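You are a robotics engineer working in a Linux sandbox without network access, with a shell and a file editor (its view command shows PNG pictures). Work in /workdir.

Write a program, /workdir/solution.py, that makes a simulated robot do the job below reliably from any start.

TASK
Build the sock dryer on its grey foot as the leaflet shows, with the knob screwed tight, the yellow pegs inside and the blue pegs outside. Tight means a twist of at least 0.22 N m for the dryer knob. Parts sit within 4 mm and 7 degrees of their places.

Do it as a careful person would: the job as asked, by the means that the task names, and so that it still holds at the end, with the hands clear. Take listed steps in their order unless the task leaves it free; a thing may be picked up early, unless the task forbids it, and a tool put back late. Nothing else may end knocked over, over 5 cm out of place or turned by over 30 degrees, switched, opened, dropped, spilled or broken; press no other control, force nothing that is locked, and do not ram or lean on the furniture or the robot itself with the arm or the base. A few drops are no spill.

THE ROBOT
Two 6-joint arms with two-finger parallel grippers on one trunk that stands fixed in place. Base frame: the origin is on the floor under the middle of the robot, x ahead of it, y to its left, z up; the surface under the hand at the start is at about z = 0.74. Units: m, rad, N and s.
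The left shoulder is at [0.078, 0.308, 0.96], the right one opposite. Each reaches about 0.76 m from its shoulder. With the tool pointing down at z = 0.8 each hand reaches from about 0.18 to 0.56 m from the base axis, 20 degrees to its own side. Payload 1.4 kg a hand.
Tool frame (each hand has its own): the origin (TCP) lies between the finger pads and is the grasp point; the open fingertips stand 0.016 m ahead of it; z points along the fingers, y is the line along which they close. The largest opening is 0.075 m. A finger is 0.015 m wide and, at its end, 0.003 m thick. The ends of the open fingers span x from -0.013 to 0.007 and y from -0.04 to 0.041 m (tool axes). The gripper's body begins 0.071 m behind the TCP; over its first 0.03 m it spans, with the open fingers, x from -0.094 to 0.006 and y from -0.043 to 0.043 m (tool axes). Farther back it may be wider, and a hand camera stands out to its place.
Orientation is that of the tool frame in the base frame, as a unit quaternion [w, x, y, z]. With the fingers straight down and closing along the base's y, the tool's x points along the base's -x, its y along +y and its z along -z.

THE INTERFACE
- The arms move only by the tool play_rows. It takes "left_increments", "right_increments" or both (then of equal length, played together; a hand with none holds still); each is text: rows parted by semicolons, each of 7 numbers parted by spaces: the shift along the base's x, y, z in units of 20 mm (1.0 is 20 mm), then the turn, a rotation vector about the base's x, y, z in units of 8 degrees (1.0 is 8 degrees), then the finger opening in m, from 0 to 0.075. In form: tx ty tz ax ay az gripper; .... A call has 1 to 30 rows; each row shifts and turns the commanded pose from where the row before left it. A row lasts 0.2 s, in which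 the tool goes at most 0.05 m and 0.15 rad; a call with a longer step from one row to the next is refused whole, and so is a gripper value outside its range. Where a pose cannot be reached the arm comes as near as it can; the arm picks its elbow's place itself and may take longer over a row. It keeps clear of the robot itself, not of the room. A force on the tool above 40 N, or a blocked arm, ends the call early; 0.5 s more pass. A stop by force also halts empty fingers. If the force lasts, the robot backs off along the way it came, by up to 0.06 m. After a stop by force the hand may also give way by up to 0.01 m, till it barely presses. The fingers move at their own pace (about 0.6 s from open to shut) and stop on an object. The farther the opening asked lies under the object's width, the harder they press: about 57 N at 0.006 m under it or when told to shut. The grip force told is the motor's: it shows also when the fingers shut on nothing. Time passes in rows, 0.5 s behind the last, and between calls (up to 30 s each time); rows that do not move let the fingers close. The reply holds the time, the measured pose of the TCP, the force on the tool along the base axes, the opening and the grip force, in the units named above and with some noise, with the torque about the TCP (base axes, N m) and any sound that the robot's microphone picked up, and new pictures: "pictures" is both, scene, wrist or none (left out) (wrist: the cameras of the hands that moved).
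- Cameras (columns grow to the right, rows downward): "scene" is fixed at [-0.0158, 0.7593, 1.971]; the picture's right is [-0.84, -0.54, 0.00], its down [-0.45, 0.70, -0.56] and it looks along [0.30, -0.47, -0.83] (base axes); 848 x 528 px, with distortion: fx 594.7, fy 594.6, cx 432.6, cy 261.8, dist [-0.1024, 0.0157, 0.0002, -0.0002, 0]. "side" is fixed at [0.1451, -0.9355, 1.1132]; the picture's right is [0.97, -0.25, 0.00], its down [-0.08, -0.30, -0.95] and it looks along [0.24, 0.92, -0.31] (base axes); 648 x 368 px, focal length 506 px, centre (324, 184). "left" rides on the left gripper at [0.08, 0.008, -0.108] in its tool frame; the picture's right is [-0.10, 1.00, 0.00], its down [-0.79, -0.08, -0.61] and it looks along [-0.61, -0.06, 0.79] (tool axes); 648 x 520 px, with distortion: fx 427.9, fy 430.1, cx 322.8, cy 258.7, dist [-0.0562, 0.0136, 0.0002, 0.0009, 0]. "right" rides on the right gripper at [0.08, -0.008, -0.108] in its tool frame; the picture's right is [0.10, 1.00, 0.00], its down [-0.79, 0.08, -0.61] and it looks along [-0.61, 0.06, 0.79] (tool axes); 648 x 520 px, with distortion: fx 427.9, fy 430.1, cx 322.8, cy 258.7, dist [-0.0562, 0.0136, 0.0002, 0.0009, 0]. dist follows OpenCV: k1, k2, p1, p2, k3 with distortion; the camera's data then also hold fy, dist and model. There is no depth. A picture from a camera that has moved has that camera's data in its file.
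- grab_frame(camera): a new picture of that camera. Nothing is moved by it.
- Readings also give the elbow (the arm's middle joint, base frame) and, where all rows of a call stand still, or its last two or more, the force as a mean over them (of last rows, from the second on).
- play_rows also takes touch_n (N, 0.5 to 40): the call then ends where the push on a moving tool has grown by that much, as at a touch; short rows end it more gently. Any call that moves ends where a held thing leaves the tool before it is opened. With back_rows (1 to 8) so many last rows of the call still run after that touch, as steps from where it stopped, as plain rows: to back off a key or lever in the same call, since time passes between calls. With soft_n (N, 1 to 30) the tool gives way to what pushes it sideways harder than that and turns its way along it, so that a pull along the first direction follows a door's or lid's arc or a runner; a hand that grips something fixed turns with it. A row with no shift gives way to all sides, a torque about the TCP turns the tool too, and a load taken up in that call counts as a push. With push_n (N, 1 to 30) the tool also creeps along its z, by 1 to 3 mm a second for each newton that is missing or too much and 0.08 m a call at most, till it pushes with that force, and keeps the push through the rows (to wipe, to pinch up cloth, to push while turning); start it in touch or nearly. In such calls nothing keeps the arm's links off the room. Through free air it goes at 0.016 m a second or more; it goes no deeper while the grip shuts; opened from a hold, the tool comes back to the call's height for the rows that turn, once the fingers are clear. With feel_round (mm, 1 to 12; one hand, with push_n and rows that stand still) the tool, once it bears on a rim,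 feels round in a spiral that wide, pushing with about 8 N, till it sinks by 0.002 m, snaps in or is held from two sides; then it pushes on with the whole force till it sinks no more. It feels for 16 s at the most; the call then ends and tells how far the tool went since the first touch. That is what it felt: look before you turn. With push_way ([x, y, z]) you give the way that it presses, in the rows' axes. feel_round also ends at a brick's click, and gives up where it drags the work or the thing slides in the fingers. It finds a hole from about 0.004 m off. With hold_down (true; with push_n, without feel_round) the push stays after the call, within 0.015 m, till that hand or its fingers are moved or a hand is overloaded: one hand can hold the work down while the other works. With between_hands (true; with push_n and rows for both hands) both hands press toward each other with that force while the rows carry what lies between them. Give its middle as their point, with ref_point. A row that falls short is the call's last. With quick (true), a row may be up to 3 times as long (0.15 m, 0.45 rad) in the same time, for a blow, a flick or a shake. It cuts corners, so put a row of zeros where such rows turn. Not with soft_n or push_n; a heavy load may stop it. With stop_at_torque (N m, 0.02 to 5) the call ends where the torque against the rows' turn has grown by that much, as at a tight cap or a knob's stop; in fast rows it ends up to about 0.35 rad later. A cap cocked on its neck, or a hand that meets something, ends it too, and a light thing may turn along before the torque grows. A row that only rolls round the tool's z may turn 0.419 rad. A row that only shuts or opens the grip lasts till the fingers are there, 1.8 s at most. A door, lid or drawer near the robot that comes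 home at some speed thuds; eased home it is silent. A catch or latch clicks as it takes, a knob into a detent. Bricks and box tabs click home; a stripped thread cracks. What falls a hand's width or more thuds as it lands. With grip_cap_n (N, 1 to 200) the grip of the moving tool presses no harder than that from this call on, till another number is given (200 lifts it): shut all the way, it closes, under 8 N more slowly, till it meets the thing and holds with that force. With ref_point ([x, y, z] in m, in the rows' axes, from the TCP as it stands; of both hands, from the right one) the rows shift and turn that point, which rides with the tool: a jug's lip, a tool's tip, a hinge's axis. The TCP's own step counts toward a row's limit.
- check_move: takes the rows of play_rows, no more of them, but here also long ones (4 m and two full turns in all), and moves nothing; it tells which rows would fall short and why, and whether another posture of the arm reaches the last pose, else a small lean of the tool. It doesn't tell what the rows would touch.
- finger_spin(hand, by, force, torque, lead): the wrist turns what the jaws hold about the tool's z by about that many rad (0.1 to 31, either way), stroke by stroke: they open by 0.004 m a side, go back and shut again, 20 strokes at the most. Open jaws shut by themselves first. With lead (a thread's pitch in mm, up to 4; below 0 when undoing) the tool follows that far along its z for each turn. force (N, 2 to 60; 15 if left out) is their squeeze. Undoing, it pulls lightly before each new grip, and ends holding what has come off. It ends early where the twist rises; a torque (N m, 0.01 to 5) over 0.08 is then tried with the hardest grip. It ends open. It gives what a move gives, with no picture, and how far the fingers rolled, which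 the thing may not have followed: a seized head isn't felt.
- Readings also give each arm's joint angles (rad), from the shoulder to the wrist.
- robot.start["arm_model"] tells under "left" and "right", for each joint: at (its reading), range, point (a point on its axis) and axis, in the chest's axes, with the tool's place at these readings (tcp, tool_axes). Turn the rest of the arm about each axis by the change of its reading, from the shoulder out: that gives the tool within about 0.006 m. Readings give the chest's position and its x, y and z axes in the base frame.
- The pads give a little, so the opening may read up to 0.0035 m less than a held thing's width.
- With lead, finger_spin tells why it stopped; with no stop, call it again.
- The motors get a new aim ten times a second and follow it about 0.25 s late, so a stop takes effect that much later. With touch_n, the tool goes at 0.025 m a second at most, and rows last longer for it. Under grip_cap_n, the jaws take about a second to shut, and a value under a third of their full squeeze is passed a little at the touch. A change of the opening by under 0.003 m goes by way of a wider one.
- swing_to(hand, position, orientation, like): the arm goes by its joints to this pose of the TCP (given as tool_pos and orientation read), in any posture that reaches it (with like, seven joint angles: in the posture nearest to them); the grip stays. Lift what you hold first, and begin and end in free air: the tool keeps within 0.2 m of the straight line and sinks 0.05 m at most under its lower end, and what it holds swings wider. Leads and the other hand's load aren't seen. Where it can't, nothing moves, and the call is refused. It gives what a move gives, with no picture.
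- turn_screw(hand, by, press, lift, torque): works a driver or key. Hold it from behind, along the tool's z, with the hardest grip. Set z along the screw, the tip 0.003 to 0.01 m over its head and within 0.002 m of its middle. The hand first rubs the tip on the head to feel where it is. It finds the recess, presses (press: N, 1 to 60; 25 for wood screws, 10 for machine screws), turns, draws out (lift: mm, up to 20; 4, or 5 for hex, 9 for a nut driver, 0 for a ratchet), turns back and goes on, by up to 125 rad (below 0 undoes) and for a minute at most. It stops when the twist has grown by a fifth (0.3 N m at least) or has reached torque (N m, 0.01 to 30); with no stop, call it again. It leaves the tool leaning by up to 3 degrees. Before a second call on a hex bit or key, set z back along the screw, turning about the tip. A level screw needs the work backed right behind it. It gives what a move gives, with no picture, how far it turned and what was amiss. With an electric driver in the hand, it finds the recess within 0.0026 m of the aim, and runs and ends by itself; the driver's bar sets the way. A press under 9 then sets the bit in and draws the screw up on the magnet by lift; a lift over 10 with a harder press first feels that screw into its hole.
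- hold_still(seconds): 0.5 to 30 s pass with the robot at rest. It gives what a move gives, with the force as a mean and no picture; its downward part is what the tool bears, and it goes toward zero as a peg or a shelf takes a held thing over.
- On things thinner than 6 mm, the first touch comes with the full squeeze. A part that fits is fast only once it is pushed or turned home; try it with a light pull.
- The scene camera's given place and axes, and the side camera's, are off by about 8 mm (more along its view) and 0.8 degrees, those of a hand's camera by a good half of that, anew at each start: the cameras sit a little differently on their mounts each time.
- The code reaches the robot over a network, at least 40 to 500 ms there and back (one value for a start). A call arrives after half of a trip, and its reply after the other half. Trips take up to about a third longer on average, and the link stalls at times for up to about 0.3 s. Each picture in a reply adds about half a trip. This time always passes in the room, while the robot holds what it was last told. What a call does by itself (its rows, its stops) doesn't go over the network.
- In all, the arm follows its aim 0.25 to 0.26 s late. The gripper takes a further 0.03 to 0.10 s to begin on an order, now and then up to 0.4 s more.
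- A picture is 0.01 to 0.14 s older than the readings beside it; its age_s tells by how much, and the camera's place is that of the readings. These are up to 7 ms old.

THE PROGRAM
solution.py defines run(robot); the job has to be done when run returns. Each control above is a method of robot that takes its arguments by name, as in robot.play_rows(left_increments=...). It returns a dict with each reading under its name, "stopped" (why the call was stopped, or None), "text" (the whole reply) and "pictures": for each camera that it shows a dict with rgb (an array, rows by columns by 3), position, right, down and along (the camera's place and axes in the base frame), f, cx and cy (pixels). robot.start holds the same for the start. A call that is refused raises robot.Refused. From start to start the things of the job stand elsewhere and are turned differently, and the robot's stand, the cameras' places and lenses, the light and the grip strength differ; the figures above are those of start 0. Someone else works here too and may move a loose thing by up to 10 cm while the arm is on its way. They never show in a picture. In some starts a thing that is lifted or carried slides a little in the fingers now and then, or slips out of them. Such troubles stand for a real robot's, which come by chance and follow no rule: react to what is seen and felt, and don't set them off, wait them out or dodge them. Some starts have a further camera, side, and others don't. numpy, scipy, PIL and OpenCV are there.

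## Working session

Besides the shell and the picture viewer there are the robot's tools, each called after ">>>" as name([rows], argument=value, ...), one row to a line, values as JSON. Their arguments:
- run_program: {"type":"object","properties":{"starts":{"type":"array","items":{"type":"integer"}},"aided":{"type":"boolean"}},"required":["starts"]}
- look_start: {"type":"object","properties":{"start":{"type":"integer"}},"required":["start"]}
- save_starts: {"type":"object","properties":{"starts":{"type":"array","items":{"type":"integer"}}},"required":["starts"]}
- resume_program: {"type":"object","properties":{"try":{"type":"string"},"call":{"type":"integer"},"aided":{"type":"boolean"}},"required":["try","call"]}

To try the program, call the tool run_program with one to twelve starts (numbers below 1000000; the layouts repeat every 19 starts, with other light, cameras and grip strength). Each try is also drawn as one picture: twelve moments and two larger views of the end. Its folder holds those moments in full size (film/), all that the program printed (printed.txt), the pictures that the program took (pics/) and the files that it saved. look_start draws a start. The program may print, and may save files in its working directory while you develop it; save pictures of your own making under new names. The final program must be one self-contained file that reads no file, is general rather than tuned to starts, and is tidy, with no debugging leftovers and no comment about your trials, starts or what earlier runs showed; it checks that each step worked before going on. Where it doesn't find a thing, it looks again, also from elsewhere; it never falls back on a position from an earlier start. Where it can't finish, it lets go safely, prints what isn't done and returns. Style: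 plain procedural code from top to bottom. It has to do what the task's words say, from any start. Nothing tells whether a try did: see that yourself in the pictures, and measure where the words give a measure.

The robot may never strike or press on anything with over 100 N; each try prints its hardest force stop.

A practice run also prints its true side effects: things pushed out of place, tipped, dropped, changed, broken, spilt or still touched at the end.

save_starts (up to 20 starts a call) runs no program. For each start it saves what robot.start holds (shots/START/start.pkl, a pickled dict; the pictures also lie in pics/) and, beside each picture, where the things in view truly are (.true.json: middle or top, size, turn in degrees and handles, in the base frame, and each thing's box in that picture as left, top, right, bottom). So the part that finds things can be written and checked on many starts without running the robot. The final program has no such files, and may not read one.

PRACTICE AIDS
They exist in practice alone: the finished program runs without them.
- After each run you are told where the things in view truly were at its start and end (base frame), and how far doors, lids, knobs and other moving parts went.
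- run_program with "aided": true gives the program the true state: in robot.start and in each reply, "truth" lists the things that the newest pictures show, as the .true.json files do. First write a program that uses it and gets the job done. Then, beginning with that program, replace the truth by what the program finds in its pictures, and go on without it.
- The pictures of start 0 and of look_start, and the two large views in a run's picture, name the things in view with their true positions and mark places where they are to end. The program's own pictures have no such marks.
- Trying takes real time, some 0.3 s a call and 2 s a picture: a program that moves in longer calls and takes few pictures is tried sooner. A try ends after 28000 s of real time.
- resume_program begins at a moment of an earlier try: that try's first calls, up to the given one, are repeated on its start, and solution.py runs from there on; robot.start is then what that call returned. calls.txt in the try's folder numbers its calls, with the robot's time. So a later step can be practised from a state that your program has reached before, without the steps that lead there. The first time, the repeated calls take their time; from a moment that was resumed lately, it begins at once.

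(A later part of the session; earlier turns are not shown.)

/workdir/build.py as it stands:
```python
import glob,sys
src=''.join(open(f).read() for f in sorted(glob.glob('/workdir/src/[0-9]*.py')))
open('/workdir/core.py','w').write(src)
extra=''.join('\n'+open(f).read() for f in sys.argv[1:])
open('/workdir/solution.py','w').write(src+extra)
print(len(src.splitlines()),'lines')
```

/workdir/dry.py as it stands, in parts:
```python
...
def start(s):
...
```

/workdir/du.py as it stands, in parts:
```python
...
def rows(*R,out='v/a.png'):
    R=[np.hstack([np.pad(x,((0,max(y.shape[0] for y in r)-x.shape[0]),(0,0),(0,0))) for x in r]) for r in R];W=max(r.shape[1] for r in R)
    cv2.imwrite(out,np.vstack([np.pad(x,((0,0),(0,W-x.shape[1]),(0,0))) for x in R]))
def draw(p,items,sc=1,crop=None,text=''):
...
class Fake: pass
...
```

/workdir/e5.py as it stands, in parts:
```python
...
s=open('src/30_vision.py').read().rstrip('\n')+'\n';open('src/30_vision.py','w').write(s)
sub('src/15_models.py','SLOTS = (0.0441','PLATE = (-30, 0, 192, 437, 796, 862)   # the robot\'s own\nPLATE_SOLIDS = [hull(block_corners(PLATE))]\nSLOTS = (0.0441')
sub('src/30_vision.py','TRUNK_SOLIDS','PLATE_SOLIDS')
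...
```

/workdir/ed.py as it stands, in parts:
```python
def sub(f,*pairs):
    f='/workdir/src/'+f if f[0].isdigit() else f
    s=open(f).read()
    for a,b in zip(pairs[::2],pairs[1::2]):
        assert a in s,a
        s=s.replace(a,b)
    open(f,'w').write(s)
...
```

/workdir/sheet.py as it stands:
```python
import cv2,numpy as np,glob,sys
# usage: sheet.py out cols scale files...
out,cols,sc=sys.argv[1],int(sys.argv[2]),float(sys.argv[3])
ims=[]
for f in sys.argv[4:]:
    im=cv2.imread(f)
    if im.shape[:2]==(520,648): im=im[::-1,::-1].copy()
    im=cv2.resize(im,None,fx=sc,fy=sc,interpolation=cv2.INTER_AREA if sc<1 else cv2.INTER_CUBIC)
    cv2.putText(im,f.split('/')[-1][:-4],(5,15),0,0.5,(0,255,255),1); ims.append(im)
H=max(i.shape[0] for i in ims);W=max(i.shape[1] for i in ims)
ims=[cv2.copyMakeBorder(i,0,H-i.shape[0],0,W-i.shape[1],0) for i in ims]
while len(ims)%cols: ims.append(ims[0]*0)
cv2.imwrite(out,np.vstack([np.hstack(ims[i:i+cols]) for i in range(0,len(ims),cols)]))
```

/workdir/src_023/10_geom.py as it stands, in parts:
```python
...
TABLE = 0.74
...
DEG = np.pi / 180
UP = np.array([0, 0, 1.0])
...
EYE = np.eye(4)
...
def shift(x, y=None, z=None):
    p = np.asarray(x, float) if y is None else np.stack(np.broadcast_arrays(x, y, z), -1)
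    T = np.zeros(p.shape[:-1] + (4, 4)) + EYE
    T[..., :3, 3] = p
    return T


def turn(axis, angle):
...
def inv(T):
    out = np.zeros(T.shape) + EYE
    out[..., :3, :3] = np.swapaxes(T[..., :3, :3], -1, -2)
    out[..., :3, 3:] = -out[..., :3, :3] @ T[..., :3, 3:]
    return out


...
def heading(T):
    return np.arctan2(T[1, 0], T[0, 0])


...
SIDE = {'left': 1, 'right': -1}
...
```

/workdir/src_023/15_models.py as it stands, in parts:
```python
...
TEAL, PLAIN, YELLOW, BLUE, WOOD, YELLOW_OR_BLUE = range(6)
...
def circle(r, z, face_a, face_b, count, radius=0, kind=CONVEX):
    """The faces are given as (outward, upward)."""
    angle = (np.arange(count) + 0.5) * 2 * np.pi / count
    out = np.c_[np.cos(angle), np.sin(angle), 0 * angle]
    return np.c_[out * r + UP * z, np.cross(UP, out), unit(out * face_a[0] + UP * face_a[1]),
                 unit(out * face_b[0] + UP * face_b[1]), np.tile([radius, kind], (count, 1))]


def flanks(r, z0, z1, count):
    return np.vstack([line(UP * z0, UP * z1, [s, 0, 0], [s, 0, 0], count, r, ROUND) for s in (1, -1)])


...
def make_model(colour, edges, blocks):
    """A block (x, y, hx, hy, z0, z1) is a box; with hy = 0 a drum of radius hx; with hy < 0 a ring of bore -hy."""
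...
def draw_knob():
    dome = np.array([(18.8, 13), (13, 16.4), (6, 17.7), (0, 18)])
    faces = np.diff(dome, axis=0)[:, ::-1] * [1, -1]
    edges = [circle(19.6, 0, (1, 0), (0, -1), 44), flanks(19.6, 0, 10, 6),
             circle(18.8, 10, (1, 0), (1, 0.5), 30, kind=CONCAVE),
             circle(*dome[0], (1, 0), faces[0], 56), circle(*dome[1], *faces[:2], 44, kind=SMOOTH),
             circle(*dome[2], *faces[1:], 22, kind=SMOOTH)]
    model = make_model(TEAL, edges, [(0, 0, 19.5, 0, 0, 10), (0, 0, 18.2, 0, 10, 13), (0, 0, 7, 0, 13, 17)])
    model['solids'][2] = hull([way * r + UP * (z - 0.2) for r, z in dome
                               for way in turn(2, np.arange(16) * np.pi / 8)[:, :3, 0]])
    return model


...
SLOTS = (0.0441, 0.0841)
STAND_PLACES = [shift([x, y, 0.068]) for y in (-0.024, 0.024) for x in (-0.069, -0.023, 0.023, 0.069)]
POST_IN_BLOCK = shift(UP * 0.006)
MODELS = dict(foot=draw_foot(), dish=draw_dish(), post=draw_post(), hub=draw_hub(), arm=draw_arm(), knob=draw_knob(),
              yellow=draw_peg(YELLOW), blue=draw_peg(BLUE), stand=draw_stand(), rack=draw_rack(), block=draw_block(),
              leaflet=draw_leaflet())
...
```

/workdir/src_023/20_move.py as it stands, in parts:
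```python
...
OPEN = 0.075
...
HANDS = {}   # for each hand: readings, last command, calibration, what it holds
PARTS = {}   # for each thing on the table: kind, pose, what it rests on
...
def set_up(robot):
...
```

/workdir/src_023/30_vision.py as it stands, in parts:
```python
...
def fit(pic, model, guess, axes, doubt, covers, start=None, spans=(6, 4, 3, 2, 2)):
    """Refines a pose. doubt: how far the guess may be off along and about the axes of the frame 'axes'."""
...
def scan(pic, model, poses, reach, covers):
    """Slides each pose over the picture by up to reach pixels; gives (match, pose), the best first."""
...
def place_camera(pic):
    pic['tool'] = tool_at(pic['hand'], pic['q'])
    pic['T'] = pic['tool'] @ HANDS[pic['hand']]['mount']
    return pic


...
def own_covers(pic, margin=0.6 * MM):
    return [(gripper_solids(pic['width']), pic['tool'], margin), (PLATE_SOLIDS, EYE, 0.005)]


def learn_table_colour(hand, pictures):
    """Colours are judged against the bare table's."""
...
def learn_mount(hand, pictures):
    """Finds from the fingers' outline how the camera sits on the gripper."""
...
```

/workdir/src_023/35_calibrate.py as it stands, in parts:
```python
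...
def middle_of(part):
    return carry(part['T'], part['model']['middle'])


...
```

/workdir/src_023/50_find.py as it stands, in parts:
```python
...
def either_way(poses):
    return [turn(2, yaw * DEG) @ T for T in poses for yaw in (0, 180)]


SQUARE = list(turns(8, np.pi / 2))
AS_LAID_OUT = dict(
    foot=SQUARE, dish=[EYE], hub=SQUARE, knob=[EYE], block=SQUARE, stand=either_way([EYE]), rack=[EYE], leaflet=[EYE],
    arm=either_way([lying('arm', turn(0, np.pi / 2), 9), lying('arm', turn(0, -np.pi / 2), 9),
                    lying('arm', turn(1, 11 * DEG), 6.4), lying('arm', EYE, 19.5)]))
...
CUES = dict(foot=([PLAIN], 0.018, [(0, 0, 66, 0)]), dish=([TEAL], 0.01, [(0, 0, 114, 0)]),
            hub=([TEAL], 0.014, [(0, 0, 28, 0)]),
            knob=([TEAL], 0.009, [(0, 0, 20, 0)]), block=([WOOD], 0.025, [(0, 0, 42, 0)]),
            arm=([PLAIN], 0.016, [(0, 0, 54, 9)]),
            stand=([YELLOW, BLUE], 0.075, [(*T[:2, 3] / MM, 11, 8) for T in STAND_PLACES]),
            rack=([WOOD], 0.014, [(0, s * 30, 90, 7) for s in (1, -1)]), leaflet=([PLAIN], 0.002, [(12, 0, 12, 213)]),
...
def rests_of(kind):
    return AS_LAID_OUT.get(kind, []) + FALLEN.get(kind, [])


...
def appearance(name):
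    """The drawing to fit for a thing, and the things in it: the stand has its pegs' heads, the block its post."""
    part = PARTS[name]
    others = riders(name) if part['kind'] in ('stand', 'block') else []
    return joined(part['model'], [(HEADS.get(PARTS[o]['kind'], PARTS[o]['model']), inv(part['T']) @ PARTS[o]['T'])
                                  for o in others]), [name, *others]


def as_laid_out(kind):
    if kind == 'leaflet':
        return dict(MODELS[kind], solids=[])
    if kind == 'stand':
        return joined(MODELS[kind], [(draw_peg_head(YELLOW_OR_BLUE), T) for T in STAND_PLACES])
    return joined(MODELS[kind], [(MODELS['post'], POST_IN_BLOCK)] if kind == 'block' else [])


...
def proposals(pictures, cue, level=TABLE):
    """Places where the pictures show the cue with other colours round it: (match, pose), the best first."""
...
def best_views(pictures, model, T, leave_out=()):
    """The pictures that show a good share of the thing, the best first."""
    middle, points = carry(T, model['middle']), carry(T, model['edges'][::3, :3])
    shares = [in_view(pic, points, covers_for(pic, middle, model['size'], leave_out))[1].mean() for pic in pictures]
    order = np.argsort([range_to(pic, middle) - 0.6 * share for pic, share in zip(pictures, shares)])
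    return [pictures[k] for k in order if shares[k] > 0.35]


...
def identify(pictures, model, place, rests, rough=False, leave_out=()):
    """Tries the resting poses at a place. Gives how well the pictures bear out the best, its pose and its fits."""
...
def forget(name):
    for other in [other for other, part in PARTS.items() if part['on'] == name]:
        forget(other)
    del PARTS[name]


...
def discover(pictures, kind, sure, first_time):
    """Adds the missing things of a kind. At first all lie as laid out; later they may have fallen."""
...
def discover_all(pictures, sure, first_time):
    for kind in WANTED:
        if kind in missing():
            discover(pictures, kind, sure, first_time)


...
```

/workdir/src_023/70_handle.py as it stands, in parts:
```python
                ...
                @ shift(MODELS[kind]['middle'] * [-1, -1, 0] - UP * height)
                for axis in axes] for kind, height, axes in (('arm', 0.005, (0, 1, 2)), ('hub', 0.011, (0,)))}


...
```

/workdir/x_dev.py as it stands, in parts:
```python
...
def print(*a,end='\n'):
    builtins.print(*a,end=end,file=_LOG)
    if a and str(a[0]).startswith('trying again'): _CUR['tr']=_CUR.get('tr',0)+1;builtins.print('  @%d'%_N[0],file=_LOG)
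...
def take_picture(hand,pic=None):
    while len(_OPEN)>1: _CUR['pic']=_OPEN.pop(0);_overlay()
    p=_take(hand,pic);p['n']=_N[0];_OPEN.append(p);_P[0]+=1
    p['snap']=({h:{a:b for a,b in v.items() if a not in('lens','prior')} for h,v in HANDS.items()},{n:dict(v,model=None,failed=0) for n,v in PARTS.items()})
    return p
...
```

```bash
cd /workdir; ls runs/023_start86/pics | grep png | tail -110 | sed 's/.png//' | tr '\n' ' '; cat du.py | cut -c1-220
```

```text
273_left 275_left 284_left 289_left 292_right 301_right 305_right 307_right 310_left 319_right 324_right 328_right 336_right 340_right 342_left 351_left 353_left 355_left 365_left 369_left 372_right 380_right 384_right 387_left 395_left 399_left 401_left 406_left 410_left 413_right 420_right 423_right 426_left 438_left 440_left 442_left 451_left 455_left 458_left 465_left 468_left 470_left 472_right 483_left 487_left 490_left 586_left 590_left 593_right 599_right 602_right 604_right 613_right 617_right 620_right 631_right 633_right 635_right 642_right 646_right 649_right 657_right 660_right 662_right 668_right 672_right 675_right 678_right 679_right 680_right 684_right 687_right 688_right 689_right 693_right 697_right 698_right 699_right 703_right 706_right 707_right 708_right 713_right 716_right 717_right 718_right 723_right 726_right 727_right 728_right 732_right 735_right 736_right 741_right 750_right 762_right 765_right 768_right 769_right 770_right 775_right 778_right 781_right 785_right 798_right 811_right 823_right 834_right 847_right 862_right from core import *
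STAND_PEGS=['yellow','yellow','blue','blue','blue','blue','yellow','yellow']
import core,pickle,os,time
np.set_printoptions(precision=2,suppress=True,linewidth=200)
if os.path.exists('/workdir/v/a.png'): os.remove('/workdir/v/a.png')
def rows(*R,out='v/a.png'):
    R=[np.hstack([np.pad(x,((0,max(y.shape[0] for y in r)-x.shape[0]),(0,0),(0,0))) for x in r]) for r in R];W=max(r.shape[1] for r in R)
    cv2.imwrite(out,np.vstack([np.pad(x,((0,0),(0,W-x.shape[1]),(0,0))) for x in R]))
def draw(p,items,sc=1,crop=None,text=''):
    im=cv2.resize((255*(p['rgb'][...,::-1]/255.)**0.75).astype(np.uint8),None,fx=sc,fy=sc,interpolation=cv2.INTER_CUBIC if sc>=1 else cv2.INTER_AREA);U=[]
    for m,T,cov in items:
        i,X,uv,nn,cr=outline(p,m,T,cov);U+=list(uv)
        for u,c in zip(uv,cr): cv2.circle(im,tuple((((u+.5)*sc-.5)*16).astype(int)),12,(0,200,255) if c else (0,0,255),-1,cv2.LINE_AA,4)
    if crop:
        c=((np.min(U,0)+np.max(U,0))/2*sc).astype(int) if U else np.array(im.shape[1::-1])//2
        im=np.pad(im,((crop[1],)*2,(crop[0],)*2,(0,0)))[c[1]:c[1]+2*crop[1],c[0]:c[0]+2*crop[0]]
    im=im[::-1,::-1].copy();cv2.putText(im,text,(4,14),0,.5,(0,255,255),1);return im
class Fake: pass
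def load_survey(s,run='009'):
    log=pickle.load(open(f'runs/{run}_start{s}/log.pkl','rb'));r=Fake();r.start=log[0];set_up(r)
    P=[take_picture(h,p) for r in log for h,p in r['pictures'].items() if h in SIDE]
    for p in P: p['other_tool']=shift([0,0,3])
    for h in SIDE:
        Ph=[p for p in P if p['hand']==h];learn_table_colour(h,Ph);learn_mount(h,Ph[:4])
    for p in P: place_camera(p)
    return P,log[0]['truth']
def truth_poses(t):
    """candidate poses for a truth entry"""
    n=t['name'].split();k=n[-1] if n[-1]!='peg' else n[0];B=shift(t['centre'])@turn(2,t['yaw']*DEG)
    mid=dict(foot=.026,dish=.013,post=.107,hub=.011,knob=.009,yellow=-.02,blue=-.02)
    if k!='arm': return k,[B@shift(-UP*mid[k])]
    o=shift([-.0475,0,.005])
    if t['tilt']>60: return k,[B@turn(0,s*np.pi/2)@o for s in(1,-1)]
    return k,[B@turn(1,t['tilt']*DEG)@o]
STARTS=(19,23,24,26,28,30,33,36)
def restore(D):
    P,H,A=D;HANDS.update(H);PARTS.clear();PARTS.update(A);return P
def fitdims(fn,par,free,views,spans=(8,6,4,3,3,2,2,2),sd=3.):
    """views: list of dict(pic,T,doubt,cov); each view has own pose with prior about T"""
    par=dict(par);p0=dict(par)
    for v in views: v['x']=np.zeros(6)
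    for span in spans:
        m=fn(**par);ms=[fn(**dict(par,**{k:par[k]+1e-3})) for k in free];H=np.eye(len(free))/sd**2;g=-np.array([par[k]-p0[k] for k in free])/sd**2;keep=[];res=[]
        for v in views:
            A=v.get('axes',shift(carry(v['T'],m['middle'])));pose=lambda x:A@delta(x)@inv(A)@v['T'];p=v['pic'];T=pose(v['x']);v['fit']=T
            r,X,uv,nn,cr=outline(p,m,T,v['cov'])
            if len(r)<12: continue
            off,tr,ins=nearest_edges(p,uv,nn,m['edges'][r,14].astype(int),cr,span);w=.5*tr*np.where(cr,.35,1)*(.4+.6*ins)/(1+(off/(.35*span))**2);res+=list(np.abs(off))
            Jp=np.array([((project(p,carry(inv(p['T'])@pose(v['x']+e),X))-uv)*nn).sum(1)/1e-6 for e in np.eye(6)*1e-6]).T;Jd=np.zeros((len(r),len(free)))
            for j,mj in enumerate(ms):
                r2,X2,uv2,_,_=outline(p,mj,T,v['cov']);_,a,b=np.intersect1d(r,r2,return_indices=True);Jd[a,j]=np.clip(((uv2[b]-uv[a])*nn[a]).sum(1)/1e-3,-9,9)
            pr=np.diag(np.array(v['doubt'])**-2.);Hp=np.linalg.inv(Jp.T@(Jp*w[:,None])+pr);gp=Jp.T@(w*off)-pr@v['x'];B=Jp.T@(Jd*w[:,None])
            H+=Jd.T@(Jd*w[:,None])-B.T@Hp@B;g+=Jd.T@(w*off)-B.T@Hp@gp;keep.append((v,Hp,gp,B))
        d=np.linalg.solve(H,g)
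        for j,k in enumerate(free): par[k]+=d[j]
        for v,Hp,gp,B in keep: v['x']=v['x']+Hp@(gp-B@d)
    print({k:round(float(v),2) for k,v in par.items()},'sd',np.sqrt(np.diag(np.linalg.inv(H))),'res %.2f'%np.median(res),len(keep))
    return par

def compare(truth):
    out=[]
    for t in truth:
        if 'peg' in t['name']: continue
        k,Ts=truth_poses(t);C=[(norm(error_about(middle_of(p),p['T'],T)[:3]),n,T) for n,p in PARTS.items() if p['kind']==k for T in Ts]
        if not C: out.append(k+':MISSING');continue
        C=[(d+.02*norm(twist(inv(T)@PARTS[n]['T'])[3:])*(k=='arm'),d,n,T) for d,n,T in C];_,d,n,T=min(C,key=lambda c:c[0]);r=twist(inv(T)@PARTS[n]['T'])[3:]
        a=norm(r) if k=='arm' else 0 if k=='dish' else abs(wrap(heading(PARTS[n]['T'])-heading(T),np.pi/2))
        out.append('%s:%.0f/%.0f%s'%(n,d*1000,a/DEG,'!!' if d>.013 or a>5*DEG else ''))
    return ' '.join(out)
import json
def layout(s):
    r=Fake();r.start=pickle.load(open(f'shots/{s}/start.pkl','rb'));set_up(r);seen={}
    for f in('scene','side','left','right'):
        f=f'shots/{s}/pics/000_{f}.true.json'
        if os.path.exists(f):
            for t in json.load(open(f))['things']: seen[tuple(t['centre'])]=t
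    pegs=[t for t in seen.values() if 'peg' in t['name']];c=np.mean([t['centre'] for t in pegs],0);n=0
    assert len(pegs)==8,(s,len(pegs))
    S=shift([c[0],c[1],TABLE])@turn(2,pegs[0]['yaw']*DEG);add_part('stand','stand',S)
    for k,(col,T) in enumerate(zip(STAND_PEGS,STAND_PLACES)): add_part(col+str(k),col,S@T,on='stand')
    for t in seen.values():
        if 'peg' in t['name']: continue
        k,Ts=truth_poses(t);name=k+str(n)*(k=='arm');n+=k=='arm';add_part(name,k,Ts[(s+n)%len(Ts)])
        if k=='post': add_part('block','block',Ts[0]@inv(POST_IN_BLOCK));PARTS['post']['on']='block'
    for h in SIDE: take_reading(h,joints(h,HOME[h]))
def seat_now(name,goal):
    on,seat=places_for(PARTS[name]['kind'])[goal];PARTS[name].update(T=PARTS[on]['T']@seat,on=on,state='fitted')
import glob,re
from PIL import Image
def load_cp(run,n):
    d=glob.glob('/workdir/runs/'+run+'*')[0];c=max(k for k in (int(os.path.basename(f)[2:-4]) for f in glob.glob(d+'/cp*.pkl')) if k<=n)
    k,_,S,H,A=pickle.load(open(f'{d}/cp{c}.pkl','rb'));STATE.update(S);HANDS.update(H);PARTS.clear();PARTS.update({n:dict(p,model=MODELS[p['kind']]) for n,p in A.items()});return d
def load_call(run,n,cp=True):
    d=load_cp(run,n) if cp else glob.glob('/workdir/runs/'+run+'*')[0];L={int(l.split()[0]):l for l in open(d+'/texts.txt')}
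    l=L[max(k for k in L if k<=n and 'tool_pos' in L[k])];r={}
    for f in l.split(' | '):
        m=re.search(r'((left|right)_[a-z_ ]+): (.*)',f)
        if m:
            try: r[m[1]]=eval(m[3])
            except: pass
    take_reply(r);h=re.search("'camera': '(\\w+)'",L[n])[1];off=min(L)-1
    G=[k for k in L if 'grab_frame' in L[k]];f=sorted(glob.glob(f'{d}/pics/*.png'),key=lambda f:int(os.path.basename(f).split('_')[0]))[G.index(n)-len(G)];p=json.load(open(f[:-3]+'json'));p['rgb']=np.array(Image.open(f))
    return take_picture(h,p)
def load_shot(run,n,restore=True):
    """picture n of a run with the state at that time, and its best fits"""
    d=glob.glob('/workdir/runs/'+run+'*')[0];D=pickle.load(open(f'{d}/f{n:04d}.pkl','rb'))
    if restore:
        load_cp(run,max(n,15));H,A=D['snap']
        for h in SIDE: HANDS[h].update(H[h])
        PARTS.clear();PARTS.update({k:dict(p,model=MODELS[p['kind']]) for k,p in A.items()})
    G=[int(l.split()[0]) for l in open(d+'/texts.txt') if ' grab_frame ' in l[:20]]
    f=sorted(glob.glob(f'{d}/pics/*.png'),key=lambda f:int(os.path.basename(f).split('_')[0]))[G.index(n)-len(G)]
    return dict(D['pic'],rgb=np.array(Image.open(f))[...,:3]),D['fits']
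```

```bash
cd /workdir; P=runs/023_start86/pics; python sheet.py v/a.png 4 0.5 $(for n in 620 649 675 678 679 680 684 687 688 689 732 735 736 741 750 762 765 775 778 781 785 798 811 862; do ls $P/${n}_*.png; done)
```

```text
(no output)
```

View /workdir/v/a.png

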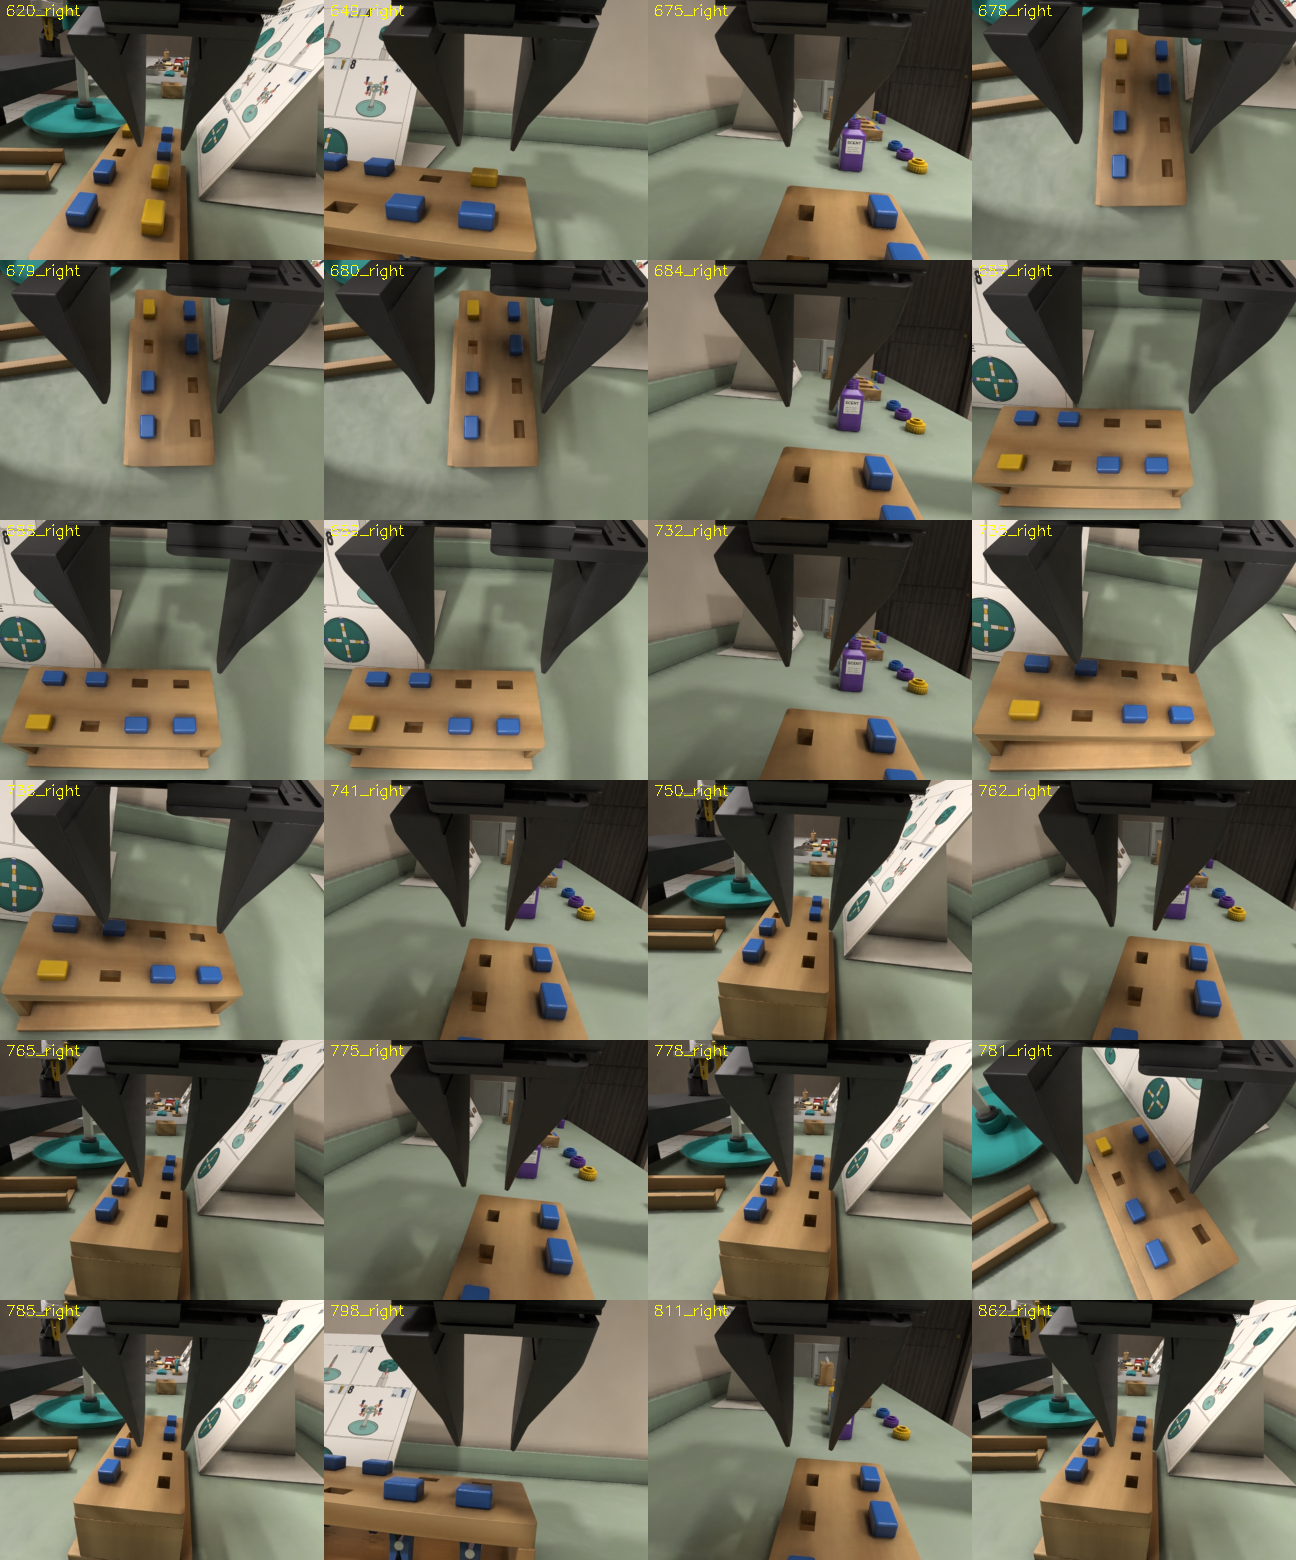

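```bash
cd /workdir; cat >> du.py <<'E'
def load_pic(d,n,width=None):
    f=glob.glob(f'{d}/pics/{n:03d}_[lr]*.png') if isinstance(n,int) else [f'{d}/pics/{n}.png'];f=f[0];h='left' if 'left' in os.path.basename(f) else 'right'
    p=json.load(open(f[:-3]+'json'));p['rgb']=np.array(Image.open(f))[...,:3]
    HANDS[h]['width']=OPEN if width is None else width
    p=take_picture(h,p);p['other_tool']=shift([0,0,3]);return p
def survey_pics(run):
    d=glob.glob('/workdir/runs/'+run+'*')[0];r=Fake();r.start=pickle.load(open('shots/0/start.pkl','rb'));set_up(r)
    N=sorted((int(os.path.basename(f).split('_')[0]),os.path.basename(f)[:-4]) for f in glob.glob(d+'/pics/*_[lr]*.png'))[:12]
    P=[load_pic(d,n) for _,n in N]
    for a,b in zip(P[::2],P[1::2]): a['other_tool'],b['other_tool']=b['tool'],a['tool']
    for h in SIDE:
        Ph=[p for p in P if p['hand']==h];learn_table_colour(h,Ph);learn_mount(h,Ph[:4]);HANDS[h]['lens']=Ph[0]
    for p in P: place_camera(p)
    return d,P
E
cat > t80.py <<'E'
from du import *
import sys
d,P=survey_pics(sys.argv[1])
_id=core.identify
def idf(pictures,model,place,rests,rough=False,leave_out=()):
    r=_id(pictures,model,place,rests,rough,leave_out)
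    if len(model['edges'])>400 and r[1] is not None: print('  id',len(model['edges']),place[:2,3].round(3),'%.0f'%(heading(place)/DEG),'->','%.2f'%r[0],r[1][:2,3].round(3),'%.0f'%(heading(r[1])/DEG),[(round(f['score'],2),f['shown']) for _,f in r[2]])
    return r
core.identify=idf
np.set_printoptions(precision=3)
discover_all(P,0.65,True)
for n,p in PARTS.items(): print(n,middle_of(p).round(3),'%.0f'%(heading(p['T'])/DEG))
m,w=appearance('stand')
V=best_views(P,m,PARTS['stand']['T'],w)
rows([draw(p,[(m,PARTS['stand']['T'],own_covers(p))]) for p in V[:2]],[draw(p,[(m,PARTS['stand']['T'],own_covers(p))]) for p in V[2:4]])
E
python build.py x_dev.py; python t80.py 023_start86
```

```text
2894 lines
  id 728 [ 0.455 -0.23 ] -90 -> 0.76 [ 0.455 -0.228] 90 [(np.float64(0.75), 481), (np.float64(0.78), 412), (np.float64(0.76), 385), (np.float64(0.76), 425), (np.float64(0.73), 308), (np.float64(0.88), 230), (np.float64(0.77), 209), (np.float64(0.76), 206)]
foot [ 0.334 -0.022  0.766] 5
dish [0.262 0.36  0.753] 0
stand [ 0.452 -0.232  0.774] 89
yellow0 [ 0.475 -0.301  0.788] 89
yellow1 [ 0.476 -0.255  0.788] 89
blue2 [ 0.476 -0.209  0.788] 89
blue3 [ 0.477 -0.163  0.788] 89
blue4 [ 0.427 -0.301  0.788] 89
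blue5 [ 0.428 -0.255  0.788] 89
yellow6 [ 0.428 -0.209  0.788] 89
yellow7 [ 0.429 -0.163  0.788] 89
block [0.467 0.348 0.762] 10
post [0.467 0.348 0.856] 10
leaflet [0.624 0.01  0.88 ] -3
hub [0.41  0.154 0.751] 66
knob [0.199 0.084 0.749] -0
rack [ 0.237 -0.182  0.752] 9
arm0 [ 0.26  -0.173  0.76 ] -81
arm1 [ 0.337 -0.305  0.749] 111
arm2 [ 0.213 -0.181  0.76 ] -81
arm3 [ 0.292 -0.419  0.749] -68
```

```bash
cd /workdir; cat > t81.py <<'E'
from du import *
import sys
d,P=survey_pics(sys.argv[1])
np.set_printoptions(precision=3)
for k in ('foot','dish'): discover(P,k,.65,True)
places=[(p[0],p[1],i) for i,pic in enumerate(P) for p in proposals([pic],CUES['stand'])[:10]]
for m,place,i in sorted(places,key=lambda p:-p[0])[:6]:
    r=identify(P,as_laid_out('stand'),place,AS_LAID_OUT['stand'],True)
    print('%.3f'%m,i,place[:2,3],'%.0f'%(heading(place)/DEG),'->','%.2f'%r[0],r[1][:2,3].round(3),'%.0f'%(heading(r[1])/DEG),' '.join('%.2f/%d/%.0f'%(f['score'],f['shown'],f['T'][1,3]*1000) for _,f in r[2]))
E
python t81.py 023_start86; cat src/35_calibrate.py | sed -n 1,86p
```

```text
0.837 7 [ 0.455 -0.23 ] -90 -> 0.76 [ 0.455 -0.228] 90 0.75/481/-228 0.78/412/-229 0.76/385/-228 0.76/425/-232 0.73/308/-222 0.88/230/-229 0.77/209/-236 0.76/206/-231
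0.830 9 [ 0.455 -0.23 ] -90 -> 0.76 [ 0.455 -0.228] 90 0.75/481/-228 0.78/412/-229 0.76/385/-228 0.76/425/-232 0.73/308/-222 0.88/230/-229 0.77/209/-236 0.76/206/-231
0.798 1 [ 0.455 -0.275] -90 -> 0.68 [ 0.454 -0.274] 90 0.76/425/-232 0.61/414/-274 0.67/417/-275 0.59/347/-274 0.64/317/-268 0.77/209/-236 0.85/232/-275
0.795 1 [ 0.45 -0.23] -90 -> 0.76 [ 0.455 -0.229] -90 0.75/481/-228 0.78/412/-229 0.77/385/-228 0.75/425/-232 0.74/304/-222 0.87/230/-229
0.756 11 [ 0.46  -0.225] -90 -> 0.76 [ 0.455 -0.229] 90 0.75/481/-228 0.78/412/-229 0.75/425/-232 0.77/385/-228 0.74/304/-222 0.87/230/-229 0.77/206/-231
0.745 11 [ 0.46 -0.18] -90 -> 0.57 [ 0.455 -0.183] -91 0.53/488/-182 0.52/384/-183 0.61/313/-182 0.71/244/-176 0.67/317/-187 0.41/316/-183 0.65/249/-182


# ---------------------------------------------------------------- calibrating the arms on things at rest
# Each thing at rest has a mark. All sightings of all marks give the arms' errors and the marks' poses together.

ON_TABLE = np.array([0.05, 0.05, 0.0003, 0.003, 0.003, 0.5])
SIGHTING_NOISE = np.diag(np.repeat([0.0005, 0.003], 3) ** 2)


def middle_of(part):
    return carry(part['T'], part['model']['middle'])


def error_about(point, T, reference):
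    """Shift and turn (base axes, about the point) that take the reference pose to T."""
    return twist(shift(-point) @ T @ inv(reference) @ shift(point))


def set_pose(name, T):
    """Moves a thing together with all that rests on it."""
    change = T @ inv(PARTS[name]['T'])
    PARTS[name]['T'] = T
    for other, part in PARTS.items():
        if part['on'] == name:
            set_pose(other, change @ part['T'])


def new_mark(name, doubt=ON_TABLE):
    part = PARTS[name]
    part['mark'] = dict(T=part['T'], first=part['T'], middle=middle_of(part), doubt=doubt)


def sensitivity(hand, q, point):
    """How a point that rides with the tool shifts and turns with each of the arm's errors."""
    errors, T = HANDS[hand]['errors'], tool_at(hand, q)
    return np.array([error_about(point, tool_at(hand, q, errors + e), T) for e in np.diag(ERROR_SIZES) * 1e-3]).T / 1e-3


def add_sighting(pic, mark, found):
    STATE['sightings'].append(dict(
        hand=pic['hand'], q=pic['q'], seen=inv(pic['tool']) @ found['unbiased'], mark=mark,
        weight=np.linalg.inv(np.linalg.inv(found['information']) + SIGHTING_NOISE),
        slope=sensitivity(pic['hand'], pic['q'], mark['middle'])))


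def error_prior(hand):
    """Errors count in units of their usual size; together they leave the TCP near its reading."""
    if 'prior' not in HANDS[hand]:
        places = [(0.3, 0.3, 0.8), (0.5, 0.3, 0.8), (0.35, 0.05, 0.8), (0.3, 0.1, 1.0), (0.3, 0.4, 0.95)]
        postures = [joints(hand, pointing(np.multiply(p, [1, SIDE[hand], 1]), 0, 0.1)) for p in places]
        slopes = np.vstack([sensitivity(hand, q, tool_at(hand, q)[:3, 3])[:3] for q in postures]) / 0.007
        HANDS[hand]['prior'] = np.eye(len(ERROR_SIZES)) + slopes.T @ slopes
    return HANDS[hand]['prior']


def calibrate(rounds=2):
    """Robust least squares over all sightings."""
    marks = list({id(s['mark']): s['mark'] for s in STATE['sightings']}.values())
    n = len(ERROR_SIZES)
    columns = {'left': np.arange(n), 'right': np.arange(n, 2 * n)}
    columns.update({id(mark): 2 * n + 6 * k + np.arange(6) for k, mark in enumerate(marks)})
    for _ in range(rounds):
        H, g = np.zeros((2 * n + 6 * len(marks),) * 2), np.zeros(2 * n + 6 * len(marks))
        terms = [(columns[h], np.eye(n), error_prior(h), HANDS[h]['errors'] / ERROR_SIZES) for h in SIDE]
        terms += [(columns[id(m)], np.eye(6), np.diag(m['doubt'] ** -2), error_about(m['middle'], m['T'], m['first']))
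                  for m in marks]
        for hand in SIDE:
            own = [s for s in STATE['sightings'] if s['hand'] == hand]
            for s, T in zip(own, tool_at(hand, np.reshape([s['q'] for s in own], (-1, 6)))):
                miss = error_about(s['mark']['middle'], T @ s['seen'], s['mark']['T'])
                s['miss'] = np.sqrt(miss @ s['weight'] @ miss)
                terms.append((np.r_[columns[hand], columns[id(s['mark'])]], np.c_[s['slope'], -np.eye(6)],
                              s['weight'] / (1 + (s['miss'] / 4) ** 2), miss))
        for at, J, weight, miss in terms:
            H[np.ix_(at, at)] += J.T @ weight @ J
            g[at] -= J.T @ weight @ miss
        step = np.linalg.solve(H, g)
        for hand in SIDE:
            HANDS[hand]['errors'] = HANDS[hand]['errors'] + step[columns[hand]] * ERROR_SIZES
        for m in marks:
            m['T'] = shift(m['middle']) @ delta(step[columns[id(m)]]) @ shift(-m['middle']) @ m['T']
    for name, part in PARTS.items():
        if part['mark']:
            set_pose(name, part['mark']['T'])
    for hand, H in HANDS.items():
        take_reading(hand, H['motors'])
```

```bash
cd /workdir; cat > t82.py <<'E'
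from du import *
d,P=survey_pics('023_start82')
# measure the bore from held pictures
ims=[]
for n in (391,394,397,414,431,443):
    p=load_pic(d,n,0.037);g=p['tool'];best=None
    for lean in range(-60,61,10):
        T=g@shift([0,0,.008])@turn(1,lean*DEG)@turn(1,np.pi/2)@shift(-UP*.006)
        for T in (T,T@shift(UP*.006)@turn(0,np.pi)@shift(-UP*.006)):
            s=scan(p,MODELS['knob'],[T],50,own_covers(p))
            if s:
                f=fit(p,MODELS['knob'],s[0][1],g@shift(UP*.008),[.01,.002,.01,.03,.3,.03],own_covers(p),None,(8,6,4,3,2,2))
                if f['count'] and (best is None or f['evidence']>best['evidence']) and (inv(f['T'])@p['T'])[2,3]<0: best=f
    T=best['T'];ring=make_model(TEAL,[circle(4.4,0,(-1,0),(0,-1),40)],[(0,0,1,0,5,6)])
    ims.append(draw(p,[(MODELS['knob'],T,own_covers(p)),(ring,T,[])],3,(215,160),'%d %.2f'%(n,best['match'])))
rows(ims[:3],ims[3:])
E
python t82.py
```

```text
(no output)
```

View /workdir/v/a.png

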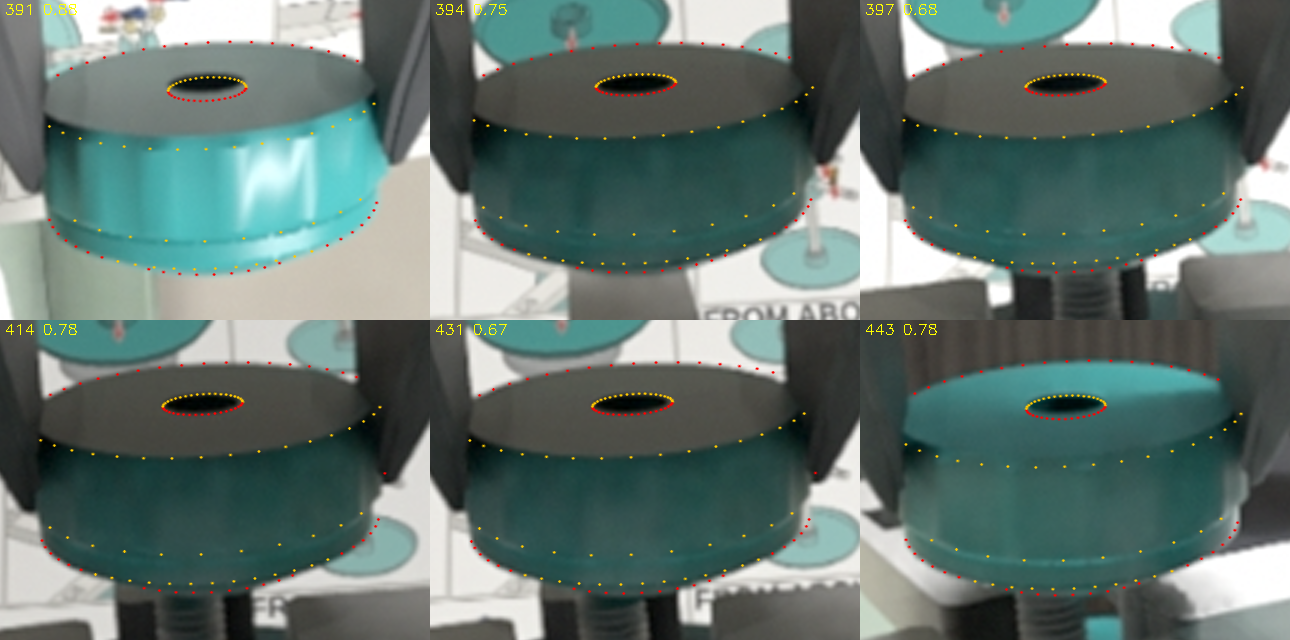

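```bash
cd /workdir; python - <<'E'
from ed import sub
sub('src/15_models.py',
'''    edges = [circle(19.6, 0, (1, 0), (0, -1), 44), flanks(19.6, 0, 10, 6),
''','''    edges = [circle(19.6, 0, (1, 0), (0, -1), 44), circle(4.4, 0, (-1, 0), (0, -1), 56), flanks(19.6, 0, 10, 6),
''')
sub('src/50_find.py',
'''    foot=SQUARE, dish=[EYE], hub=SQUARE, knob=[EYE], block=SQUARE, stand=either_way([EYE]), rack=[EYE], leaflet=[EYE],
''','''    foot=SQUARE, dish=[EYE], hub=SQUARE, knob=[EYE], block=SQUARE, rack=[EYE], leaflet=[EYE],
    stand=[shift([holes * STAND_PITCH, 0, 0]) for holes in (0, -1, 1)],
''')
sub('src/15_models.py',
'''STAND_PLACES = [shift([x, y, 0.068]) for y in (-0.024, 0.024) for x in (-0.069, -0.023, 0.023, 0.069)]''',
'''STAND_PITCH = 0.046
STAND_PLACES = [shift([(k - 1.5) * STAND_PITCH, y, 0.068]) for y in (-0.024, 0.024) for k in range(4)]''')
sub('src/70_handle.py',
'''                for axis in axes] for kind, height, axes in (('arm', 0.005, (0, 1, 2)), ('hub', 0.011, (0,)))}''',
'''                for axis in axes]
         for kind, height, axes in (('arm', 0.005, (0, 1, 2)), ('hub', 0.011, (0,)), ('knob', 0.007, (0,)))}''')
E
python build.py x_dev.py; cat > t83.py <<'E'
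from du import *
import sys
d,P=survey_pics('023_start82');discover_all(P,.65,True)
old=dict(MODELS['knob'],edges=np.delete(MODELS['knob']['edges'],np.arange(44,100),0))
forget('knob')
for n in (21,25,28,32,50,370,3,7):
    p=load_pic(d,n,.06 if n in(21,32,50,370) else None)
    pl=[q for _,q in proposals([p],CUES['knob'])][:1]
    for place in pl:
        print(n,place[:2,3],[['%.2f'%identify([p],m,place,[r])[0] for r in rests_of('knob')] for m in (old,MODELS['knob'])])
E
python t83.py; python t81.py 023_start86; cat x_dev.py | head -60 | cut -c1-200
```

```text
2897 lines
21 [0.26 0.03] [['0.38', '0.44'], ['0.38', '0.38']]
25 [0.25 0.02] [['0.54', '0.58'], ['0.54', '0.48']]
28 [0.25 0.02] [['0.36', '0.62'], ['0.36', '0.53']]
32 [0.25 0.03] [['0.60', '0.53'], ['0.60', '0.41']]
50 [ 0.33 -0.17] [['0.53', '0.45'], ['0.53', '0.37']]
370 [ 0.33 -0.17] [['0.60', '0.50'], ['0.60', '0.43']]
7 [0.26 0.02] [['0.65', '0.56'], ['0.65', '0.52']]
0.837 7 [ 0.455 -0.23 ] -90 -> 0.76 [ 0.455 -0.228] -90 0.75/481/-228 0.78/412/-229 0.76/385/-228 0.76/425/-232 0.73/308/-222 0.88/230/-229 0.77/209/-236 0.76/206/-231
0.830 9 [ 0.455 -0.23 ] -90 -> 0.76 [ 0.455 -0.228] -90 0.75/481/-228 0.78/412/-229 0.76/385/-228 0.76/425/-232 0.73/308/-222 0.88/230/-229 0.77/209/-236 0.76/206/-231
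0.798 1 [ 0.455 -0.275] -90 -> 0.76 [ 0.454 -0.232] -90 0.75/425/-232 0.76/481/-228 0.78/412/-229 0.77/385/-228 0.73/304/-222 0.77/209/-236 0.87/230/-229
0.795 1 [ 0.45 -0.23] -90 -> 0.76 [ 0.455 -0.229] -90 0.75/481/-228 0.78/412/-229 0.77/385/-228 0.75/425/-232 0.74/304/-222 0.87/230/-229
0.756 11 [ 0.46  -0.225] -90 -> 0.76 [ 0.455 -0.229] -90 0.75/481/-228 0.78/412/-229 0.75/425/-232 0.77/385/-228 0.74/304/-222 0.87/230/-229 0.77/206/-231
0.745 11 [ 0.46 -0.18] -90 -> 0.76 [ 0.454 -0.228] -91 0.75/481/-228 0.77/385/-228 0.78/412/-229 0.74/304/-222 0.75/425/-232 0.77/206/-231 0.87/230/-229
import pickle,time,os,traceback,builtins
STOP=None
MAXCALLS=1400
VERBOSE=False
np.set_printoptions(precision=1,suppress=True,linewidth=200)
_TXT=open('texts.txt','w',buffering=1);_LOG=open('log.txt','w',buffering=1);_N=[0];_P=[0];_CUR={}
def print(*a,end='\n'):
    builtins.print(*a,end=end,file=_LOG)
    if a and str(a[0]).startswith('trying again'): _CUR['tr']=_CUR.get('tr',0)+1;builtins.print('  @%d'%_N[0],file=_LOG)
def say(*a): builtins.print(*a);print(*a)
class _Robot:
    def __init__(s,r): s.r=r;s.start=r.start;s.Refused=r.Refused
    def __getattr__(s,k):
        def f(**kw):
            _N[0]+=1;_CUR['n']=_CUR.get('n',0)+1
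            if _CUR['n']>MAXCALLS: raise SystemExit('too many calls')
            r=getattr(s.r,k)(**kw)
            builtins.print(_N[0],k,{a:(b.count(';')+1 if 'incr' in a else b) for a,b in kw.items()},r.get('text','')[:1500].replace('\n',' | '),file=_TXT)
            if 'out of reach' in r.get('text',''): print('  [%d %s]'%(_N[0],r['text'].split('out of reach')[1].split('\n')[0][36:]))
            if r.get('stopped'): print('  [%d stopped: %s]'%(_N[0],r['stopped']))
            for key in r:
                if 'sound' in key and r[key]: print('  [%d %s]'%(_N[0],r[key]))
            if r.get('truth'): _CUR['truth']=r['truth']
            return r
        return f
def _overlay():
    p=_CUR.pop('pic',None)
    if p is None: return
    pickle.dump(dict(pic={a:b for a,b in p.items() if a not in('layers','drawn','rgb','fits','snap')},fits=p.pop('fits',{}),snap=p.pop('snap',None)),open('f%04d.pkl'%p['n'],'wb'))
    im=cv2.resize((255*(p['rgb'][...,::-1]/255.)**0.75).astype(np.uint8),None,fx=2,fy=2,interpolation=cv2.INTER_CUBIC);t=''
    for key,(uv,cr,sc) in p.pop('drawn',{}).items():
        t+=' %s%d'%(key,sc*100)
        for u,c in zip(uv,cr): cv2.circle(im,tuple((((u+.5)*2-.5)*16).astype(int)),16,(0,200,255) if c else (0,0,255),-1,cv2.LINE_AA,4)
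    im=im[::-1,::-1].copy();cv2.putText(im,'%d'%p['n']+t,(4,30),0,1,(0,255,255),2);cv2.imwrite('o%04d.jpg'%p['n'],im,[1,88])
_take=take_picture;_fit=fit;_OPEN=[]
def take_picture(hand,pic=None):
    while len(_OPEN)>1: _CUR['pic']=_OPEN.pop(0);_overlay()
    p=_take(hand,pic);p['n']=_N[0];_OPEN.append(p);_P[0]+=1
    p['snap']=({h:{a:b for a,b in v.items() if a not in('lens','prior')} for h,v in HANDS.items()},{n:dict(v,model=None,failed=0) for n,v in PARTS.items()})
    return p
def fit(pic,model,guess,axes,doubt,covers,start=None,spans=(6,4,3,2,2)):
    f=_fit(pic,model,guess,axes,doubt,covers,start,spans)
    if f['count'] and any(pic is p for p in _OPEN):
        key=next((k for k,m in list(MODELS.items())+list(HEADS.items()) if np.array_equal(m['blocks'],model['blocks'])),'f')[:3]+('' if len(model['blocks'])!=2 or model['colour']!=PLAIN else '%d'%(car
        _,_,uv,_,cr=outline(pic,model,f['T'],covers);old=pic.setdefault('fits',{}).get(key)
        if old is None or f['evidence']>old['evidence']:
            pic.setdefault('drawn',{})[key]=(uv,cr,f['match']);pic['fits'][key]=dict(T=f['T'],guess=guess,axes=axes,doubt=doubt,cov=covers,match=f['match'],score=f['score'],count=f['count'],evidence=f
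    return f
def checkpoint(k):
    S={a:b for a,b in STATE.items() if a not in('robot','aligned','reply')};H={h:dict(v,lens={a:b for a,b in v['lens'].items() if a not in('layers','drawn','fits','snap')}) for h,v in HANDS.items()}
    pickle.dump((k,_N[0],S,H,{n:dict(p,model=None) for n,p in PARTS.items()}),open('cp%d.pkl'%_N[0],'wb'));print('== step',k,'call',_N[0],'pics',_P[0],'cpu %.0f'%time.process_time())
_open=open_steps
def open_steps():
    s=_open();k=s[0][0] if s else 'end'
    if k!=_CUR.get('step') and 'lens' in HANDS['left']: _CUR['step']=k;checkpoint(k)
    if k==STOP: raise SystemExit('stop')
    return s
_run=run
def run(robot):
    try: _run(_Robot(robot))
```

```bash
cd /workdir; cat > t84.py <<'E'
from du import *
d,P=survey_pics('023_start82');discover_all(P,.65,True)
forget('knob');A=[];B=[]
for n in (21,25,28,32,50,370):
    p=load_pic(d,n,.06 if n in(21,32,50,370) else None)
    place=proposals([p],CUES['knob'])[0][1]
    s,T,F=identify([p],MODELS['knob'],place,[EYE]);f=F[0][1];sc=4 if n in (25,28) else 3
    A.append(draw(p,[(MODELS['knob'],f['T'],[])],sc,(215,190),'%d %.2f s%.2f m%.2f n%d z%.1f'%(n,s,f['score'],f['match'],f['shown'],(f['T'][2,3]-TABLE)*1e3)))
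rows(A[:3],A[3:])
E
python t84.py; sed -n 75,100p src/15_models.py
```

```text
    rows = np.vstack(edges)
    rows[:, [0, 1, 2, 12]] *= MM
    points = np.vstack([block_corners(b) * MM for b in blocks] or [rows[:, :3]])
    middle = (points.min(0) + points.max(0)) / 2
    return dict(edges=np.c_[rows, np.full(len(rows), colour)],
                solids=[hull(block_corners(b)) for b in blocks if b[3] >= 0],
                blocks=np.array(blocks, float) * MM, colour=colour, middle=middle, size=norm(points - middle).max())


def joined(model, others):
    """One model made of a model and others, given as (model, pose in the first one's frame)."""
    edges, solids = [model['edges']], list(model['solids'])
    for other, T in others:
        E = other['edges'].copy()
        E[:, :3], E[:, 3:6] = carry(T, E[:, :3]), E[:, 3:6] @ T[:3, :3].T
        flat = E[:, 13] != ROUND
        E[flat, 6:12] = np.c_[E[flat, 6:9] @ T[:3, :3].T, E[flat, 9:12] @ T[:3, :3].T]
        edges.append(E)
        solids += [planes @ inv(T) for planes in other['solids']]
    return dict(model, edges=np.vstack(edges), solids=solids)


def draw_foot():
    return make_model(PLAIN, [circle(66.5, 15, (1, 0), (0, 1), 80, 3.5), circle(17, 52, (1, 0), (0, 1), 36),
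                              flanks(17, 18.5, 52, 10), circle(17, 18.5, (1, 0), (0, 1), 24, kind=CONCAVE),
                              circle(70, 0, (1, 0), (0, -1), 50), hole((0, 0), 8.3, 8.3, 52, count=7)],
```

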